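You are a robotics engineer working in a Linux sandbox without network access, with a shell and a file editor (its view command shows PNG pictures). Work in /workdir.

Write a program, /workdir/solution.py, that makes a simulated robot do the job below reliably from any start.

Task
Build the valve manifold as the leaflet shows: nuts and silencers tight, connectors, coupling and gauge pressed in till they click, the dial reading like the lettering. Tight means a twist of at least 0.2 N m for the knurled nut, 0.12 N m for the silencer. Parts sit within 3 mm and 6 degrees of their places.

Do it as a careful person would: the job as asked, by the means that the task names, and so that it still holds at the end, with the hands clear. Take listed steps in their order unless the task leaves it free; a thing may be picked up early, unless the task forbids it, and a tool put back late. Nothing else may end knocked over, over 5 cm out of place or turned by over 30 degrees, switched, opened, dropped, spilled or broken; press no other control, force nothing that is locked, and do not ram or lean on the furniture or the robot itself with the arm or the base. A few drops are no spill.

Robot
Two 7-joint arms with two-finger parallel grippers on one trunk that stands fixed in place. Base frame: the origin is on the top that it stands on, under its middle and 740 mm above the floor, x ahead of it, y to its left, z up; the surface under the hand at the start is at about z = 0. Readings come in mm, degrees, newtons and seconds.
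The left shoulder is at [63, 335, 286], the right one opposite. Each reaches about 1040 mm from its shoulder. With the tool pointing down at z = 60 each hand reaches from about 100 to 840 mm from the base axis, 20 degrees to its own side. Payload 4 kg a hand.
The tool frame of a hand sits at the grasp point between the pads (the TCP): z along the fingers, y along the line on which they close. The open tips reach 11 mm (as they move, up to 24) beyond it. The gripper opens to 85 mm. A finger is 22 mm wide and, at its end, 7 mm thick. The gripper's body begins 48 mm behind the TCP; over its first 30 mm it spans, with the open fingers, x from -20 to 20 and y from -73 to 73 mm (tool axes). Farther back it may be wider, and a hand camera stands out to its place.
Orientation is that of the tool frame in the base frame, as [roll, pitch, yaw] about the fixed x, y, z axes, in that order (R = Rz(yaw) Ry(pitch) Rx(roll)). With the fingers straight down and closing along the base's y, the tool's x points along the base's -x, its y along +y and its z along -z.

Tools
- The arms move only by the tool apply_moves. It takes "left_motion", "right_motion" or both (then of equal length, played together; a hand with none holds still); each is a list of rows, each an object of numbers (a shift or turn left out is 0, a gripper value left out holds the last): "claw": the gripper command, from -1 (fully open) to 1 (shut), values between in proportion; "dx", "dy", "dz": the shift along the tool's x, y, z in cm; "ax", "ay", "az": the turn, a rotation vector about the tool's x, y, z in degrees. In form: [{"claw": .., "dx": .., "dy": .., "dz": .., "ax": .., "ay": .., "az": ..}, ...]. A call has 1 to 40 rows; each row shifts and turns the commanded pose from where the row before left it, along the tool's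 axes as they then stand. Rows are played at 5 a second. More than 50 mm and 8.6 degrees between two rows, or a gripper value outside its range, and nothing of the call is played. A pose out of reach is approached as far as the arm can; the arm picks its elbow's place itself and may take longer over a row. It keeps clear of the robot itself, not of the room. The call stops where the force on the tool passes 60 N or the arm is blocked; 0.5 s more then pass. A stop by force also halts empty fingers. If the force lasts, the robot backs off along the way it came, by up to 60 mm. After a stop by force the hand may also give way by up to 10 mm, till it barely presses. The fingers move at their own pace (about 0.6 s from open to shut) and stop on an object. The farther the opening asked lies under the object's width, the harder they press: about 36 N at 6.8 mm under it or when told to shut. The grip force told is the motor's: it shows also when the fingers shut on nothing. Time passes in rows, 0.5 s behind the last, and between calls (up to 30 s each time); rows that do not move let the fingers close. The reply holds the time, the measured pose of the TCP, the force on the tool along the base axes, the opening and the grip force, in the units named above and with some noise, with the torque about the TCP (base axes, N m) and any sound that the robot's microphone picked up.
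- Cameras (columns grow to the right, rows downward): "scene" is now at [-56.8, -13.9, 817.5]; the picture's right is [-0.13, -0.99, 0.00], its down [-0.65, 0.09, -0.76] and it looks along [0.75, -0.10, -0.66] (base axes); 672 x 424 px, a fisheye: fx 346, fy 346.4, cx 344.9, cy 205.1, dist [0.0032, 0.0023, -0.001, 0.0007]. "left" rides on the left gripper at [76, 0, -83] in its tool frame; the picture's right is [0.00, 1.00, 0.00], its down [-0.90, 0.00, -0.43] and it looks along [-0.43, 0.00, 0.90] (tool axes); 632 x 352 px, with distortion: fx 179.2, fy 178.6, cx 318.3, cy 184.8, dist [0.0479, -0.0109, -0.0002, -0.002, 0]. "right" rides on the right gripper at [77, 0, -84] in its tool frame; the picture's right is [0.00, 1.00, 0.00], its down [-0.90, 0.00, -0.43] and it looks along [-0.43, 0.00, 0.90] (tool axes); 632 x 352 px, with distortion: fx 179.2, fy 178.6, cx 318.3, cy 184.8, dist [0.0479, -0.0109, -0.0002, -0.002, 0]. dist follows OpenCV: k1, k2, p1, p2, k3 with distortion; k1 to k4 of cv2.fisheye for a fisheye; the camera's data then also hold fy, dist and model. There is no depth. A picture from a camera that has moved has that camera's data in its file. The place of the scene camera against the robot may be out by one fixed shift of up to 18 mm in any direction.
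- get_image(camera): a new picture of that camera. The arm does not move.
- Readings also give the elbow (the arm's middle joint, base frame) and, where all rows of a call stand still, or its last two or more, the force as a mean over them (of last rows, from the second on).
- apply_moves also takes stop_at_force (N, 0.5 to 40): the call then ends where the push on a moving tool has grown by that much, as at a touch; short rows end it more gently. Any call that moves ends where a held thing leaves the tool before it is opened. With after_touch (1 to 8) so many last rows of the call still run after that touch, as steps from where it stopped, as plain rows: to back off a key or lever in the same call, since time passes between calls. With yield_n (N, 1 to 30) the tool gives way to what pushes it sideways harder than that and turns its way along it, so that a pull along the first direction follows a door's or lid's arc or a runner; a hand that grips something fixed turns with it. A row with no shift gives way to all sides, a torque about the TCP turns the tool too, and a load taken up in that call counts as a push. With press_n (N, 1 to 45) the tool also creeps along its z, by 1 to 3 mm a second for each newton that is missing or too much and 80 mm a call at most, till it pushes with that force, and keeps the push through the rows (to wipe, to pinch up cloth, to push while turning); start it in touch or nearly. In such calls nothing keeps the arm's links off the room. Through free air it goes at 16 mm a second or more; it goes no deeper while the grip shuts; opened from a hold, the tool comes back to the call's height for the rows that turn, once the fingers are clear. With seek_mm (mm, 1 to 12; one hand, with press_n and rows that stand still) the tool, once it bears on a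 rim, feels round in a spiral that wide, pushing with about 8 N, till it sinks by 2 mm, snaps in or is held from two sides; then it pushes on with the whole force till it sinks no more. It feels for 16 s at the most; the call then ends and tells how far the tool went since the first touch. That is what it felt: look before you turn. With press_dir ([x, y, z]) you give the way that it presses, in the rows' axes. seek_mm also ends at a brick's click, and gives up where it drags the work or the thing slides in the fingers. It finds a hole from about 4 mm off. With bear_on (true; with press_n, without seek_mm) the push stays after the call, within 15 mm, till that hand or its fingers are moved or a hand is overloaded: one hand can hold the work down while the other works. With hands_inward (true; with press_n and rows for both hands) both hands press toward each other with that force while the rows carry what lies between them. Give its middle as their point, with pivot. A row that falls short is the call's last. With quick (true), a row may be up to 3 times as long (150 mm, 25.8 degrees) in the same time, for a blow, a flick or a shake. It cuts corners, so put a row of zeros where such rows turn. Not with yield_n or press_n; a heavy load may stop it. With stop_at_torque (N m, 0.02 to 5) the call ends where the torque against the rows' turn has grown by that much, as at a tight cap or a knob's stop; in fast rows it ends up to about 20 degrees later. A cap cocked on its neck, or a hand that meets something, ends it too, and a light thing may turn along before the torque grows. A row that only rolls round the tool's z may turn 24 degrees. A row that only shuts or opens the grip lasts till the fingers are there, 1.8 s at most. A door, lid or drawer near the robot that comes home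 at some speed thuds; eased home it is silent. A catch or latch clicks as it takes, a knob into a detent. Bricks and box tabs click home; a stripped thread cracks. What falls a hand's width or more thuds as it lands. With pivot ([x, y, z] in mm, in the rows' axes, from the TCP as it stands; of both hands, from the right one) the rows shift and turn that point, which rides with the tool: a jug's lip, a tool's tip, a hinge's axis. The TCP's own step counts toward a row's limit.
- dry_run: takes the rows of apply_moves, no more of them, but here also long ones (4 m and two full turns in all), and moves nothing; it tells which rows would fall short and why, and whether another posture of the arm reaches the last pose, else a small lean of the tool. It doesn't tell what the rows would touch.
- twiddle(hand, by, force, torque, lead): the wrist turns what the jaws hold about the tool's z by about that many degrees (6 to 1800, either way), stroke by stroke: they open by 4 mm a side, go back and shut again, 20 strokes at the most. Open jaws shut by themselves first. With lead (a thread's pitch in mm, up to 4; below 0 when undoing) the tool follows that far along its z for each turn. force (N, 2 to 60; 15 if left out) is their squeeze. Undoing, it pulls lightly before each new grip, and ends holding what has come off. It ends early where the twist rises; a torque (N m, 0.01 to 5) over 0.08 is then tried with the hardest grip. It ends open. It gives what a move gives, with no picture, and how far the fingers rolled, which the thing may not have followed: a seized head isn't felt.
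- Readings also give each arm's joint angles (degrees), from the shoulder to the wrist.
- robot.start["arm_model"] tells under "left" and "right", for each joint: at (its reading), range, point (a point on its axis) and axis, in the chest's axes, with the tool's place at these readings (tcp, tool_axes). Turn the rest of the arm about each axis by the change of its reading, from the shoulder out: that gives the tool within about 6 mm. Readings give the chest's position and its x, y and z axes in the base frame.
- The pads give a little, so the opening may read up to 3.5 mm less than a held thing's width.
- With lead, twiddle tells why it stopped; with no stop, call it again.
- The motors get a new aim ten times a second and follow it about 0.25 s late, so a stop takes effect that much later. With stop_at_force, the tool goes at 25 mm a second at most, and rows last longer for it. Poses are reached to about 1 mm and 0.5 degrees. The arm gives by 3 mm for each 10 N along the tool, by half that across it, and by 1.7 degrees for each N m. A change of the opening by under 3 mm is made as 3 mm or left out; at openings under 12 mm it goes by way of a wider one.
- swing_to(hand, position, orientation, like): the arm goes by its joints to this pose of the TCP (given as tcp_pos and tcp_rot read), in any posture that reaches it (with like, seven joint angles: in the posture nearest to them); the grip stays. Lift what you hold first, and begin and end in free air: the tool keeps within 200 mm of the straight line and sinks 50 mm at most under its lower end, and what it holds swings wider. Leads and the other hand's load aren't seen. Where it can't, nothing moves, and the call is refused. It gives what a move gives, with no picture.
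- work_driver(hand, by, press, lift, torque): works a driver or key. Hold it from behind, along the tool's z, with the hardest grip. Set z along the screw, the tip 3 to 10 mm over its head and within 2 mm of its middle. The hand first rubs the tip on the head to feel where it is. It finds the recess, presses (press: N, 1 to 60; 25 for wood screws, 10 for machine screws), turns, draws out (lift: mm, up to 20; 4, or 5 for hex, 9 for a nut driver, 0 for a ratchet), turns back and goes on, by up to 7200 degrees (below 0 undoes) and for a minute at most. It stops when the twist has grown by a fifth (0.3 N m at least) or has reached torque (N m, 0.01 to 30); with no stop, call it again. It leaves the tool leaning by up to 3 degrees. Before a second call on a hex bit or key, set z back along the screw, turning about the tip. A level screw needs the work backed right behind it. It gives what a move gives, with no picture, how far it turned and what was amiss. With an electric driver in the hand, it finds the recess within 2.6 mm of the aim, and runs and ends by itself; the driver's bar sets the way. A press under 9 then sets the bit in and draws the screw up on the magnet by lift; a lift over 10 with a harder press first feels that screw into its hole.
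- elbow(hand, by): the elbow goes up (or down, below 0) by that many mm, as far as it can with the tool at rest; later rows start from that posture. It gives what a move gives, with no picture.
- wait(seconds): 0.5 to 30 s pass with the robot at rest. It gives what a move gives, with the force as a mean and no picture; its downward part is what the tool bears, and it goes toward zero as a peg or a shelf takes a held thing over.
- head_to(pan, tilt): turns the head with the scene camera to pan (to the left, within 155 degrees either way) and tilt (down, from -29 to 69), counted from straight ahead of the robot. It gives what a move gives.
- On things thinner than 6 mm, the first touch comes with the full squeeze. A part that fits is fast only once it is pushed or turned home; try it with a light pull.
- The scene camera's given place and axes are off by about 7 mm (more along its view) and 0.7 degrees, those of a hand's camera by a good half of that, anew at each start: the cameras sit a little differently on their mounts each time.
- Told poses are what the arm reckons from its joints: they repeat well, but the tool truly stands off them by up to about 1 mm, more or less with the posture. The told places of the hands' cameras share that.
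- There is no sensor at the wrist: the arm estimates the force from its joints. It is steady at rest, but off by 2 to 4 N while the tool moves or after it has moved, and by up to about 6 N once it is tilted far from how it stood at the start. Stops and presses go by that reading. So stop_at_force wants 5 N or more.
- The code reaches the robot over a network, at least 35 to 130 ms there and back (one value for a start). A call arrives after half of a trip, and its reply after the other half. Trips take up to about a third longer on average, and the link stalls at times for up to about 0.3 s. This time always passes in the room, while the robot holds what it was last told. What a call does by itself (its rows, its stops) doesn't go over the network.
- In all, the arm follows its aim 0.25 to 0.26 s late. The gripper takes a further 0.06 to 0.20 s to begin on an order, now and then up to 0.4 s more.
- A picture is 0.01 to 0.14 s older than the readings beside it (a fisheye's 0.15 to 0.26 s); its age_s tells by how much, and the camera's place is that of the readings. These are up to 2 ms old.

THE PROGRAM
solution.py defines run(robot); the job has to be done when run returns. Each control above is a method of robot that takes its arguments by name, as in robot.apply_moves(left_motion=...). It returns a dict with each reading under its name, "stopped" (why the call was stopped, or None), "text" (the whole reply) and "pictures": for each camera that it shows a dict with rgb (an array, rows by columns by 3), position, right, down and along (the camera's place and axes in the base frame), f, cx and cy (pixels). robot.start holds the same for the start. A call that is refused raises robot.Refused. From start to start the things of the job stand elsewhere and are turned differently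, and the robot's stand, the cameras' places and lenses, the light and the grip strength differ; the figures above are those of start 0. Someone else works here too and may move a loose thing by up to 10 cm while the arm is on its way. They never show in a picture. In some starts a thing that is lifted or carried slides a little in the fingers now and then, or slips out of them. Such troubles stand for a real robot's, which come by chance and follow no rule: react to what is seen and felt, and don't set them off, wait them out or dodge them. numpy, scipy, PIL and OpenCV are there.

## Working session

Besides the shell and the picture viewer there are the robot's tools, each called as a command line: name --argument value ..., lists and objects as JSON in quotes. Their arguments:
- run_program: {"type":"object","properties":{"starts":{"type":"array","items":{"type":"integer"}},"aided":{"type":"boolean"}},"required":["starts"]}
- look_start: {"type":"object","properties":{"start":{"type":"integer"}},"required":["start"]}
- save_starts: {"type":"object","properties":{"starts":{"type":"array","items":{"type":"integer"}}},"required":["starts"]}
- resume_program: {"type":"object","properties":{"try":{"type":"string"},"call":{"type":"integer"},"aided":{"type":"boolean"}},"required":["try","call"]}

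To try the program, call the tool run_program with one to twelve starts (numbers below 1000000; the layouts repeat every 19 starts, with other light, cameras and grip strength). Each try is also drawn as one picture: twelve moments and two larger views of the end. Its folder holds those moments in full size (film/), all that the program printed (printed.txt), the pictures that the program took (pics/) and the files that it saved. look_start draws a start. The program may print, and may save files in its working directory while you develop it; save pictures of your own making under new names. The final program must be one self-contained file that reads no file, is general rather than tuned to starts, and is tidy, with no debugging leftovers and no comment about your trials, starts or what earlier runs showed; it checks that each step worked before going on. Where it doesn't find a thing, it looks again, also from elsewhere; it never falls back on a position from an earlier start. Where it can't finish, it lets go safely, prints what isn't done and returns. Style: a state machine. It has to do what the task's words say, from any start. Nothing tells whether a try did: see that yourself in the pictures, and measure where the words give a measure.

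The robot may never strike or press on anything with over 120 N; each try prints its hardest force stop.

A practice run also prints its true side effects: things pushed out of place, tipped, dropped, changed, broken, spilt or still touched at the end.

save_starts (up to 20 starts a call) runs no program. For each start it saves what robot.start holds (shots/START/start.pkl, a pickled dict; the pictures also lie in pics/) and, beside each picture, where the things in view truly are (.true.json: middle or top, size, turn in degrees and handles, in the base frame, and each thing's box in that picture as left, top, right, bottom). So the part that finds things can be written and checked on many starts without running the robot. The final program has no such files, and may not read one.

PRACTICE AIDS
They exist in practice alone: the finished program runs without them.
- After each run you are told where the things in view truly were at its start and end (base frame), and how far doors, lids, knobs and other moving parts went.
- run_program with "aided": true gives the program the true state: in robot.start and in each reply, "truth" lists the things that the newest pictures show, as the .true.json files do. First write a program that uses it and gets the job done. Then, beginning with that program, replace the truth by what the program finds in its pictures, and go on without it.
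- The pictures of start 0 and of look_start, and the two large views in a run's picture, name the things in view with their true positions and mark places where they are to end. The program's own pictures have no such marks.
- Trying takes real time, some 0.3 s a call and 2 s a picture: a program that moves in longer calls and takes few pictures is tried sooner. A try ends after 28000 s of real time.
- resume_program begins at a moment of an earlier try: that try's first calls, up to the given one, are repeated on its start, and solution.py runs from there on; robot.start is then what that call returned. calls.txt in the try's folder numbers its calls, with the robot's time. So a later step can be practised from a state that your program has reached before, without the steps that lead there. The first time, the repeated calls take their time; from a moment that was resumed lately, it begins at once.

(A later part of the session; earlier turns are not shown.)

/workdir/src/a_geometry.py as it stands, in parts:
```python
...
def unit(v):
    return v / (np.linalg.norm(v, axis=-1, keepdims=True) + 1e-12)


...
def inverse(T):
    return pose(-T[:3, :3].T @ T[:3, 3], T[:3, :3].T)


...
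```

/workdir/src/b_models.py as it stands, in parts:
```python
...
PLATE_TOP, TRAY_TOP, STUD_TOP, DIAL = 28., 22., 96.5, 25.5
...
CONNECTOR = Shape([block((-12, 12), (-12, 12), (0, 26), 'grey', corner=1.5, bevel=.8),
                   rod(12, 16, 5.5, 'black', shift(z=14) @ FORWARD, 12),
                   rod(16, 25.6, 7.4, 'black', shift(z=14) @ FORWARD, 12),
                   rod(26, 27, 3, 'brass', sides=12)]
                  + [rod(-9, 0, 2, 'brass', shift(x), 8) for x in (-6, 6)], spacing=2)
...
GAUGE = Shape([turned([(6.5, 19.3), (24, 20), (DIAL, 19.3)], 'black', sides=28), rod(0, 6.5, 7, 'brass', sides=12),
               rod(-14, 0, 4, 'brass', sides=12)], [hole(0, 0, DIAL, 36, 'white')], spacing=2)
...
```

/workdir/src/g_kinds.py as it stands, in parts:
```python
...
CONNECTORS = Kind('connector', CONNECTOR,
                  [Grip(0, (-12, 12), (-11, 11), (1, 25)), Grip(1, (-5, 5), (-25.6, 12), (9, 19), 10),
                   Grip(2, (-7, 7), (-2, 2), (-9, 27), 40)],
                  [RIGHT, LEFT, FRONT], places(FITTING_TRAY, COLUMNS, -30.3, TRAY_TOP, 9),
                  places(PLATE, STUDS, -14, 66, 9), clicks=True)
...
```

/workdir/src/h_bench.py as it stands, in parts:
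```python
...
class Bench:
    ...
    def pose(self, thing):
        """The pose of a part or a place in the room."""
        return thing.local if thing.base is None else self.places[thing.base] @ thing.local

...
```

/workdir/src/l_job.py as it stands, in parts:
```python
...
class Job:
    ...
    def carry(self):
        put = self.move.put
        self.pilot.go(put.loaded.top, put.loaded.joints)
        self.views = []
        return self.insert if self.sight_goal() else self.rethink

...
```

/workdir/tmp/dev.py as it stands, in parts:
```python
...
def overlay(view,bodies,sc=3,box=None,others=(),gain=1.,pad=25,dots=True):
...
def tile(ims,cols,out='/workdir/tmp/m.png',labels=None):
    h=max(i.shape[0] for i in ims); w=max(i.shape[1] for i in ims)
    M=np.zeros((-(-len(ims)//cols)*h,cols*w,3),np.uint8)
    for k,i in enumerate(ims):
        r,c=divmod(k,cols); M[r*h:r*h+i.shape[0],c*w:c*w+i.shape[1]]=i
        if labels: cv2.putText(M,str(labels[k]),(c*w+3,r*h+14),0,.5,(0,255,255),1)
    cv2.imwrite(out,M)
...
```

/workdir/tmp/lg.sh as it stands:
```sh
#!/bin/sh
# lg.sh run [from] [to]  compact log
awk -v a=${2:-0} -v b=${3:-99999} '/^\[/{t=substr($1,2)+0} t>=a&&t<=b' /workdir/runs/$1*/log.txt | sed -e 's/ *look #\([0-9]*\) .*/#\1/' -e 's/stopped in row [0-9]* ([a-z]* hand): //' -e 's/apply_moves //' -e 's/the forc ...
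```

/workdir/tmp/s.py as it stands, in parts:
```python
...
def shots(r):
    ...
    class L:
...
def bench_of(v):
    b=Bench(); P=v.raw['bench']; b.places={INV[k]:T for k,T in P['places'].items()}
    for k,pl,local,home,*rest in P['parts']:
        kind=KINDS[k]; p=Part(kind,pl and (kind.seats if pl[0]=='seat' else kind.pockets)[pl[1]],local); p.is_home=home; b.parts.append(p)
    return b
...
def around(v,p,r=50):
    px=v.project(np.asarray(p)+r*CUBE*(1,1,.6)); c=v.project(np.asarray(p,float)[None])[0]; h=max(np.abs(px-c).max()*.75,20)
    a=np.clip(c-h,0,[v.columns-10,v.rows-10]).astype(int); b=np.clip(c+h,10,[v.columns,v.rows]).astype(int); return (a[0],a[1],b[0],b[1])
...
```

```bash
cd /workdir; W=420 tmp/lg.sh 021_start76 0 30 | tail -1; grep -A14 "manifold plate p" runs/021_start76/log.txt | head -20 | cut -c1-100; W=300 tmp/lg.sh 021_start76 1400 2300 | cut -c1-300 | head -64
```

```text
[0s survey|#0|#1|#2| seek aflet m0.41 d[0. 0. 0.]| seek parts m0.49 d[0. 0. 0.]| seek plate m0.51 d[0. 0. 0.]| seek tings m0.44 d[0. 0. 0.]
   manifold plate p[ 320.5 -192.1    0. ] yaw3.3 tilt0.0
   tray of fittings p[ 325.6 -400.3   -0. ] yaw-90.0 tilt0.0
   wall p[670.7 -51.6   0. ] yaw-102.7 tilt0.0
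   connector pocket p[ 295.2 -461.4   22.5] yaw-90.1 tilt0.2
   gauge pocket p[ 423.1 -400.3   22.3] yaw-90.1 tilt0.6
   silencer loose p[ 507.3 -473.4   13.9] yaw-176.6 tilt103.0
   silencer loose p[ 466.8 -299.4   13.3] yaw-2.9 tilt102.0
   connector loose p[ 183.8 -385.7   12. ] yaw-124.2 tilt90.0
   connector loose p[ 367.7 -500.3   12. ] yaw102.7 tilt90.0
   coupling loose p[ 242.2 -552.     9.1] yaw-70.6 tilt90.0
   missing []
[96s c42] choose  right
[96s c42] examine silencer right
    look #12 right
    look #13 right
[1426s release| add knurled nut p[259.7 -173.2 85.8] yaw168.4 tilt0.1 placed|#102
[1430s verify| standing knurled nut c0.6 m0.94 [0.2 0.2 0. -0.1 0 0. ]| -> HOME
[1430s choose| PLAN left c31 w25 seat | lean15v sl0 op14 at[221. -400. 22.] | lean15v sl0 op14 at[318. -169. 86.] cpu1
[1430s approach|#103| part c1.7 m0.97 [-0.1 -0.5 0. 0. 0. 0. ]|#104| part c1.4 m0.97 [0. -0.1 0. 0. 0 0. ]
[1445s grasp| feel short-0.5 miss[0.1 -0.2] | grip 24.8
[1454s carry|#105| hold [-0.8 0.5 -0.3 0. 0.4 0. ] 0.93/0.97 
[1464s insert|#106| hold [0.1 0.1 0. -0.2 0 0. ] 1.13/0.97 | c689 z119.7 w24.8 stop:force | feel short9.3 miss[-0.2 -0.4] h7.6
[1469s release| add knurled nut p[317.7 -169.2 85.8] yaw18.0 tilt0.1 placed|#107
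[1474s verify| refit plate m0.79 d[0.1 0.2 0 ]| standing knurled nut c1.5 m0.93 [0. 0.2 6.6 -0.1 0 0 ]| -> standing
[1474s choose| PLAN left c9 w25 seat | lean0^ sl0 op14 arc[0, 168] at[318. -169. 86.] | lean0^ sl0 op14 arc[0, 168] at[318. -169. 86.] cpu1
[1474s approach|#108| part c1.3 m0.95 [-0.3 -0.3 0. 0. 0. 0.1]|#109| part c1.3 m0.96 [0. 0. 0. 0. 0. 0.3]
[1480s grasp| feel short-0.6 miss[-0.3 -0.1] | grip 24.8
[1485s tighten| c741 twiddle  z114.1 w40.8 | c743 twiddle  z113.4 w40.8 | c745 twiddle  z113.6 w40.8 | c747 twiddle  z113.2 w40.0 stop:the twist at the wrist rose to the torque asked for 
[1635s release| add knurled nut p[317.7 -169.4 85.7] yaw-161.8 tilt0.1 placed|#110
[1639s verify| standing knurled nut c1.2 m0.93 [-0.1 0.1 0.3 -0.3 0 0.1]| -> HOME
[1639s examine|#111|#112| identify connector c1.9 m0.88 M2.48 p[182.9 -385.7 12. ] yaw-97.6 tilt90.0| add connector p[182.9 -385.7 12. ] yaw-97.6 tilt90.0 loose
[1656s examine|#113|#114| identify connector c2.0 m0.83 M2.53 p[366.2 -526.1 12. ] yaw-11.3 tilt90.0| add connector p[366.2 -526.1 12. ] yaw-11.3 tilt90.0 loose
[1674s choose| PLAN right c44 w24 seat | lean0v sl0 op14 at[294. -461. 23.] | lean0v sl0 op14 at[378. -202. 66.] cpu1
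[1674s approach|#115| refit tings m0.95 d[0.3 1.4 0. ]| part c1.2 m0.83 [0.2 0.2 0. 0. 0. -0.4]|#116| part c1.2 m0.88 [-0.3 -0.2 0 0. 0. -0.2]
[1696s grasp| feel short-0.1 miss[-0.5 0.2] | grip 24.0
[1705s carry|#117| hold [-0.6 0.8 -0.3 -0.4 0.5 0. ] 1.36/0.86 | refit plate m0.84 d[1.4 -0.1 0 ]
[1708s insert|#118| hold [0.2 0 0. -0.4 0.3 0.1] 1.24/0.86 | refit plate m0.75 d[-0.1 0.1 0 ]| c792 z100.4 w24.0 stop:force | feel short11.3 miss[0.5 1.2] h8.9
[1714s press| c793 {'press_n': 28.0, 'seek_mm': 4} z92.8 w24.0 stop:it sank and bears again, or is held fro heard:snap | pressed h1.3 off[0.6 -0.1]
[1718s release| add connector p[379.2 -201.9 66.3] yaw3.2 tilt0.1 placed|#119
[1722s verify| standing connector c1.5 m0.88 [0.4 0 0.3 0.2 0.2 -0.3]| -> HOME
[1722s choose| PLAN right c64 w38 pocket | lean30v sl0 op14 at[366. -526. 12.] | lean60^ sl0 op14 at[295. -461. 22.] cpu1
[1722s approach|#120| part c2.3 m0.71 [0. -1.2 0. 0.5 0. 0 ]|#121| part c2.2 m0.74 [0 0 -0.1 -0.3 0. 0 ]
[1730s grasp| feel short-0.4 miss[0.1 0.2] | grip 37.9
[1739s carry| REFUSED swing_to it found no way there; nothing moved|#122| hold [-1. -0.5 -0.2 -0.8 0.4 0.1] 1.07/0.57 
[1751s insert|#123| hold [-0.3 0.1 0. -0.8 0.2 0.1] 1.02/0.66 | c822 z47.5 w37.9 stop:force | feel short2.6 miss[0.1 -0.1] h0.8
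[1758s release| add connector p[296.1 -460.3 22. ] yaw-90.1 tilt0.1 placed|#124
[1762s verify| standing connector c1.4 m0.73 [0.1 0.3 -0.8 -0.3 0 0.6]| -> standing
[1762s choose| PLAN right c17 w24 seat | lean0^ sl0 op14 at[296. -460. 21.] | lean0^ sl0 op14 at[321. -205. 66.] cpu0
[1762s approach|#125| part c0.9 m0.72 [-0.4 0.7 0. 0. 0 1. ]|#126| part c0.8 m0.76 [0.1 0.7 0. 0 0. -0.3]
[1773s grasp| feel short-0.5 miss[-0.2 0.2] | grip 24.0
[1782s carry|#127| hold [0.3 -0.3 2.6 0 0.4 0 ] 0.53/0.61 
[1786s insert|#128| hold [0 0.1 0. 0.1 0.4 0. ] 0.46/0.62 | refit plate m0.77 d[-0.2 0.2 0 ]| feel short-0.3 miss[-0.8 0.2] h-2.4
[1791s press| c850 {'press_n': 30.0} z93.0 w24.0 | pressed h-3.2 off[0 0.6]| c851 {'press_n': 40.0} z92.9 w24.0 | pressed h-3.3 off[0.1 0.6]
[1794s back_off| c852 {'stop_at_force': 12} z92.7 w24.0 stop:force | feel short-0.1 miss[-0.8 -0.3] h-0.1
[1795s release| add connector p[321.4 -204.8 66.3] yaw3.1 tilt0.1 placed|#129
[1800s verify| refit plate m0.77 d[-0.3 -0.3 -0.4]| standing connector c1.2 m0.69 [0. -0.2 0.4 0.1 0.1 0.1]| -> HOME
[1800s choose| PLAN right c74 w38 table | lean30v sl0 op14 at[183. -386. 12.] | lean30v sl0 op14 at[351. -19. 12.] cpu4
[1800s approach|#130| part c2.0 m0.82 [0 -0.2 -1.3 0.5 0 0 ]|#131| part c1.7 m0.85 [0 0.2 0.1 0.1 0. 0 ]
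[1814s grasp| feel short-0.7 miss[-0.6 0.2] | grip 38.4
[1824s carry|#132| hold [-0.3 -0.4 -0.1 0.5 -0.1 -0.1] 1.04/0.82 
[1829s insert|#133| hold [-0.3 -0.2 -0.1 0 0.5 -0.1] 0.79/0.81 | c880 z27.7 w38.4 stop:force | feel short2.6 miss[0.2 -0.4] h0.3
[1837s release| add connector p[351.2 -18.6 12. ] yaw-30.0 tilt90.0 loose|#134
[1841s choose| PLAN right c41 w38 pocket | lean45^ sl0 op14 at[351. -19. 12.] | lean45v sl0 op14 at[295. -400. 22.] cpu0
[1841s approach|#135| part c2.4 m0.84 [0 0.3 -0.2 0.3 0 0 ]|#136| part c2.5 m0.74 [0 -0.1 0.2 0.1 0 0. ]
[1852s grasp| feel short0.0 miss[-0.1 0 ] | grip 37.9
[1862s carry|#137| hold [0.3 -0.3 0.2 0.5 -0.9 0. ] 0.81/0.82 
[1871s insert|#138| hold [0 -0.5 -0.1 0.9 -0.5 0 ] 0.88/0.82 | c908 z50.9 w37.9 stop:force | feel short2.7 miss[0.2 0.1] h0.9
[1878s release| add connector p[294.8 -400.3 22. ] yaw-90.0 tilt0.1 placed|#139
[1882s verify| refit tings m0.76 d[0.4 -0.1 0.1]| standing connector c0.6 m0.86 [-0.3 0 0.3 -0.2 0 -1. ]| -> standing
[1882s choose| PLAN right c23 w24 seat | lean0v sl0 op14 at[295. -400. 22.] | lean0v sl0 op14 at[263. -208. 66.] cpu0
[1882s approach|#140| part c1.3 m0.81 [0.1 -0.3 0 0. 0 0.6]|#141| part c1.1 m0.89 [0.6 -0.2 0 0 0. -0.2]
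[1889s grasp| feel short0.1 miss[0.1 -0.2] | grip 24.0
[1898s carry|#142| hold [-0.4 0.7 -0.3 0.5 0.7 0.1] 1.26/0.84 
[1902s insert|#143| hold [0.1 0.2 0 0.3 0.3 0.1] 1.18/0.84 | refit plate m0.72 d[0.2 0.1 0. ]| seek plate m0.64 d[0.2 0.1 0 ]| refit plate m0.66 d[0. 0.1 0 ]| c934 z101.0 w24.0 stop:force | feel short11.1 miss[0.4 -0.1] h9.3
[1908s press| c935 {'press_n': 28.0, 'seek_mm': 4} z92.8 w24.0 stop:it sank and bears again, or is held fro heard:snap | pressed h1.1 off[-0.8 -0.2]
[1914s release| add connector p[263.8 -208.3 66.3] yaw3.2 tilt0.1 placed|#144
[1918s verify| refit plate m0.68 d[0.2 -0.1 0. ]| seek plate m0.68 d[0 -0.1 0. ]| refit plate m0.69 d[0. 0. 0]| standing connector c1.0 m0.86 [-0.6 -0.2 0.2 0.3 -0.6 -0.8]| -> HOME
[1918s choose| PLAN right c25 w40 seat | lean16v sl0 op14 at[423. -400. 22.] | lean15v sl0 op14 at[218. -227. 28.] cpu3
[1918s approach|#145| part c2.5 m0.84 [0. 0.3 0. 0 0 0. ]| needle -1.0|#146| part c2.6 m0.82 [0 0. 0 0. 0. -0.1]| needle 1.0
```

```bash
cd /workdir && W=260 tmp/lg.sh 021_start76 1919 2300 | head -24; grep "c85[0-3] " runs/021_start76/log.txt | cut -c1-200; cat > tmp/k1.py <<'E'
exec(open('/workdir/tmp/s.py').read())
S=shots('021_start76'); ims=[]; L=[]
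for i in (113,114,120,121,122,126,128,129):
    v=S[i]; b=bench_of(S[120] if i<120 else v)
    if v.raw['hold']: T=v.tools[v.camera]@inverse(v.raw['hold'][0])
    else: T=min((b.pose(p) for p in b.parts if p.kind is CONNECTORS),key=lambda T:np.linalg.norm(T[:3,3]-((366,-526,12) if i<122 else (296,-460,22) if i<127 else (321,-204,66))))
    ims.append(overlay(v,[(CONNECTOR,T)],330,around(v,carry(T,CONNECTOR.middle),34),gain=1.3)); L.append(i)
tile(ims,4,labels=L)
E
python tmp/k1.py
```

```text
[1932s grasp| feel short-0.5 miss[-0.5 0.2] | grip 39.6
[1943s carry|#147| hold [-0.8 0.2 -0.2 0.5 0.2 0 ] 0.51/0.73 | needle None
[1947s rethink
[1947s carry|#148| hold [-0.8 0.1 -0.2 0.4 0.2 0 ] 0.52/0.74 | needle None
[1949s rethink
[1949s carry|#149| hold [-0.8 0. -0.2 0.4 0.2 0 ] 0.53/0.74 | needle None
[1951s rethink
[1951s carry|#150| hold [-0.8 0. -0.2 0.4 0.2 0 ] 0.50/0.71 | needle None
[1953s rethink
[1953s carry|#151| hold [-0.9 0.1 -0.2 0.3 0.2 0 ] 0.53/0.74 | needle None
[1955s rethink
[1955s carry|#152| hold [-0.5 0.4 -0.1 0.2 0 0 ] 1.04/0.76 
[1960s insert|#153| hold [0. -0.4 0 0.1 0.3 0 ] 0.98/0.73 | c976 z49.9 w39.6 stop:force | feel short2.6 miss[0.2 -0.4] h0.4
[1966s release| add gauge p[423.1 -400.4 21.8] yaw-0.1 tilt0.1 placed|#154
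[1971s verify| standing gauge c2.3 m0.87 [0. -0.2 0 -0.1 0.3 -0.1]| -> standing
[1971s choose| PLAN right c23 w40 seat | lean15v sl0 op14 at[423. -401. 22.] | lean15v sl0 op14 at[218. -227. 28.] cpu3
[1971s approach|#155| part c2.3 m0.87 [0.3 0.1 0. 0. 0. 0 ]| needle -1.0|#156| part c2.3 m0.87 [-0.1 -0.1 0. 0 0 0.2]| needle 0.0
[1979s grasp| feel short-0.9 miss[-0.3 0 ] | grip 39.6
[1989s carry|#157| hold [-0.8 0.1 -0.2 -0.5 0. 0. ] 0.52/0.76 | needle None
[1992s rethink
[1992s carry|#158| hold [-0.8 0.1 -0.2 -0.4 0.1 0. ] 0.49/0.76 | needle None
[1994s rethink
[1994s carry|#159| hold [-0.8 0.1 -0.2 -0.4 0. 0. ] 0.49/0.74 | needle None
[1996s rethink
    c850 apply_moves {'press_n': 30.0} z93.0 F[-3.2, -0.4, 29.5] w24.0 stop:None heard:None 
    c851 apply_moves {'press_n': 40.0} z92.9 F[-4.9, -2.5, 40.6] w24.0 stop:None heard:None 
    c852 apply_moves {'stop_at_force': 12} z92.7 F[1.0, 0.5, 2.1] w24.0 stop:stopped in row 2 (right hand): the force on the tool changed by as muc heard:None 
```

View /workdir/tmp/m.png

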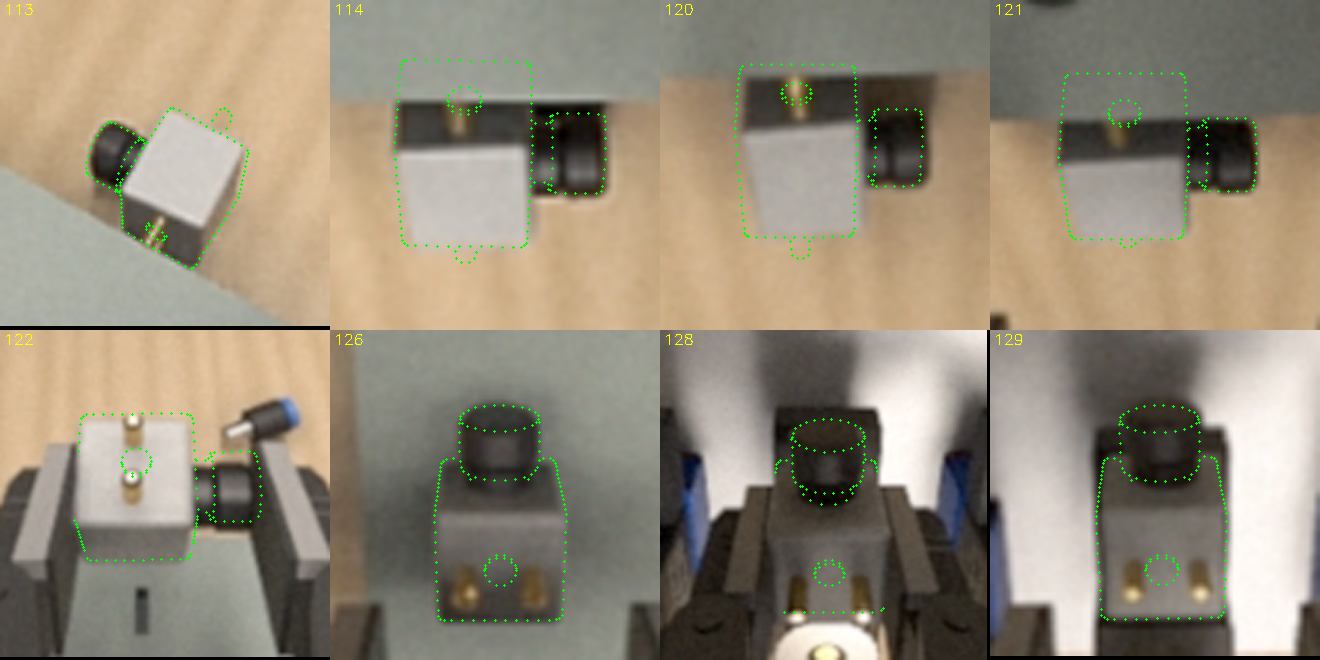

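```bash
cd /workdir && W=200 tmp/lg.sh 021_start82 1700 2300 | grep -v "^.[0-9]*s rethink" | awk '!/needle None/ || n++<2' | head -34; cat > tmp/k2.py <<'E'
exec(open('/workdir/tmp/s.py').read())
ims=[]; L=[]
for run in ('021_start76','021_start82','021_start78','021_start84'):
    S=shots(run); v=[v for v in S[110:] if v.raw['hold'] and v.raw['kind']==6 and v.raw['hold'][0][2,2]<-.8][0]
    T=v.tools[v.camera]@inverse(v.raw['hold'][0]); ims.append(overlay(v,[(GAUGE,T)],300,around(v,carry(T,GAUGE.middle),34),gain=1.3)); L.append(f"{run[-2:]} {v.number} {unit(v.eye-carry(T,(0,0,DIAL)))@T[:3,2]:.2f}")
tile(ims,4,labels=L)
E
python tmp/k2.py
```

```text
[1707s carry|#112| hold [-0.1 0.6 0 0. 0.2 0. ] 0.43/0.61 | refit tings m0.90 d[-3. 0.3 -0.2]| seek tings m0.57 d[-0.7 60.5 0.1]| refit tings m0.55 d[-0.1 0.2 0 ]
[1714s insert|#113| hold [0.2 -0.1 0.1 -0.4 -0.5 0 ] 1.09/0.87 | c776 z61.7 w24.0 stop:force | feel short7.8 miss[-0.2 -0.5] h6.0| c777 {'press_n': 10.0, 'seek_mm': 4} z53.6 w24.0 stop:it sank and bea
[1724s release| add connector p[166.8 32.7 22.1] yaw-135.2 tilt0.0 placed|#114
[1729s verify| refit tings m0.86 d[0.9 1. 0.3]| standing connector c1.6 m0.77 [-0.1 0.3 0.3 -0.4 -0.1 0.9]| -> standing
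[1729s choose| PLAN left c43 w24 seat | lean0^ sl0 op14 at[167. 31. 22.] | lean0^ sl0 op14 at[489. 362. 66.] cpu0
[1729s approach|#115| refit tings m0.95 d[1.4 -1.9 -0.2]| part c1.4 m0.80 [-0.3 0.3 0. 0 0. -0.6]|#116| part c1.2 m0.84 [0.1 -0.1 0 0 0. -0.7]
[1745s grasp| feel short-0.2 miss[-0.3 0.2] | grip 24.0
[1754s carry|#117| hold [-1. 0.3 -0.2 0.1 0.3 0. ] 1.05/0.78 | refit plate m0.76 d[-1. -0.5 -0.1]
[1764s insert|#118| hold [0.1 -0.1 0. -0.2 -0.1 0. ] 0.58/0.79 | refit plate m0.70 d[0. 0.1 0. ]| seek plate m0.64 d[0 0.4 -0.2]| refit plate m0.63 d[0.1 0 0. ]| c804 z98.1 w24.0 stop:force | feel sho
[1770s press| c805 {'press_n': 28.0, 'seek_mm': 4} z92.4 w24.0 stop:it sank and bears again, or is held from heard:snap | pressed h1.1 off[-0.4 0.9]
[1781s release| add connector p[489.1 360.9 66.2] yaw93.2 tilt0.0 placed|#119
[1785s verify| refit plate m0.76 d[0.2 0. 0. ]| standing connector c1.9 m0.75 [0.2 0.2 0.7 -0.2 0.3 -0.6]| -> HOME
[1785s search|#120|#121| refit tings m1.00 d[0.3 0.1 0 ]| identify gauge c-0.4 m0.49 M0.23 p[234.1 -118.2 20.1] yaw-74.7 tilt90.0|#122|#123| refit tings m1.00 d[-0.1 0 0. ]| identify gauge c0.6 m0.65 
[1809s examine|#124|#125| identify gauge c0.8 m0.65 M1.30 p[237. -124.8 20.1] yaw-36.0 tilt90.0| add gauge p[237. -124.8 20.1] yaw-36.0 tilt90.0 loose
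[1822s choose| PLAN left c65 w40 pocket | lean33v sl15 op14 at[237. -125. 20.] | lean60^ sl0 op14 at[298. -16. 22.] cpu3
[1822s approach|!! Setback in approach: there is no free way
[1828s recover
[1828s choose| PLAN left c81 w40 pocket | lean33^ sl15 op14 at[237. -125. 20.] | lean60v sl0 op14 at[298. -16. 22.] cpu4
[1828s approach|!! Setback in approach: there is no free way
[1833s recover
[1833s choose| PLAN left c97 w40 pocket | lean41v sl30 op14 at[237. -125. 20.] | lean60^ sl0 op14 at[298. -16. 22.] cpu3
[1833s approach|#126| part c-1.0 m0.70 [0.4 -0.2 0.1 -0.1 -0.2 0. ]
[1845s examine|#127|#128
[1863s search|#129|#130| identify gauge c0.6 m0.64 M1.16 p[236.7 -125. 20.1] yaw-35.5 tilt90.0| add gauge p[236.7 -125. 20.1] yaw-35.5 tilt90.0 loose
[1876s examine|#131|#132| identify gauge c0.7 m0.71 M1.35 p[237. -124.5 20.1] yaw-36.3 tilt90.0| add gauge p[237. -124.5 20.1] yaw-36.3 tilt90.0 loose
[1887s choose| PLAN left c98 w40 pocket | lean41v sl30 op14 at[237. -124. 20.] | lean60^ sl0 op14 at[298. -16. 22.] cpu3
[1887s approach|#133| part c-1.0 m0.69 [0. 0 0.2 -0.2 -0.3 0 ]
[1902s examine|#134|#135
[1921s search|#136|#137| identify gauge c0.6 m0.69 M1.24 p[237.3 -123.9 20.1] yaw-35.5 tilt90.0| add gauge p[237.3 -123.9 20.1] yaw-35.5 tilt90.0 loose
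[1934s examine|#138|#139| identify gauge c0.7 m0.69 M1.32 p[236.9 -124.7 20.1] yaw-35.9 tilt90.0| add gauge p[236.9 -124.7 20.1] yaw-35.9 tilt90.0 loose
[1944s choose| PLAN left c98 w40 pocket | lean41v sl30 op14 at[237. -125. 20.] | lean60^ sl0 op14 at[298. -16. 22.] cpu3
[1944s approach|#140| part c-1.0 m0.70 [0.3 -0.2 0. -0.1 -0.2 0 ]
[1960s examine|#141|#142
[1978s search|#143|#144| identify gauge c0.5 m0.63 M1.08 p[236.1 -123.7 20.1] yaw-28.9 tilt90.0| add gauge p[236.1 -123.7 20.1] yaw-28.9 tilt90.0 looseTraceback (most recent call last):
  File "/workdir/tmp/k2.py", line 4, in <module>
    S=shots(run); v=[v for v in S[110:] if v.raw['hold'] and v.raw['kind']==6 and v.raw['hold'][0][2,2]<-.8][0]
                    ~~~~~~~~~~~~~~~~~~~~~~~~~~~~~~~~~~~~~~~~~~~~~~~~~~~~~~~~~~~~~~~~~~~~~~~~~~~~~~~~~~~~~~~~^^^
IndexError: list index out of range
```

View /workdir/tmp/m.png

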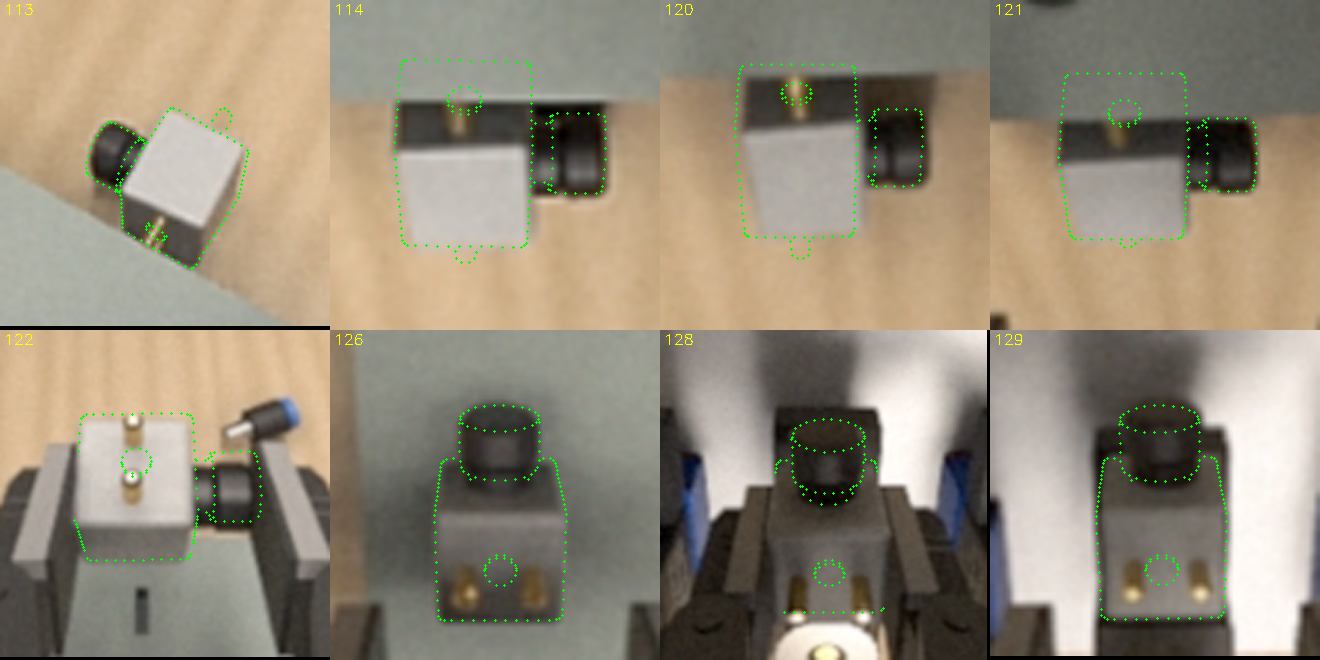

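```bash
cd /workdir; ls; wc -l src/*.py; cat build.sh; ls runs | tail -20
```

```text
build.sh
old
pics
runs
shots
solution.py
src
start0
tmp
   305 src/a_geometry.py
    60 src/b_models.py
   231 src/c_vision.py
   128 src/d_arms.py
    85 src/e_rig.py
   179 src/f_search.py
   115 src/g_kinds.py
   193 src/g_plan.py
    81 src/g_sight.py
   131 src/h_bench.py
   299 src/i_planner.py
   132 src/j_pilot.py
   196 src/k_scout.py
   446 src/l_job.py
   111 src/xdev.py
  2692 total
#!/bin/sh
# usage: build.sh [time limit]  -> development build ; build.sh final -> the plain program
cd /workdir
cat src/[a-l]_*.py > solution.py
[ "$1" = final ] || { echo "LIMIT = ${1:-9000}" >> solution.py; cat src/xdev.py >> solution.py; }
python -m pyflakes solution.py 2>/dev/null; python -c "import ast;ast.parse(open('solution.py').read())"; wc -l solution.py
017_start69
017_start70
017_start71
017_start72
017_start73
017_start74
017_start75
018_start0
018_start3
018_start4
018_start6
019_start0
019_start3
019_start6
019_start8
020_start3
021_start76
021_start78
021_start82
021_start84
```

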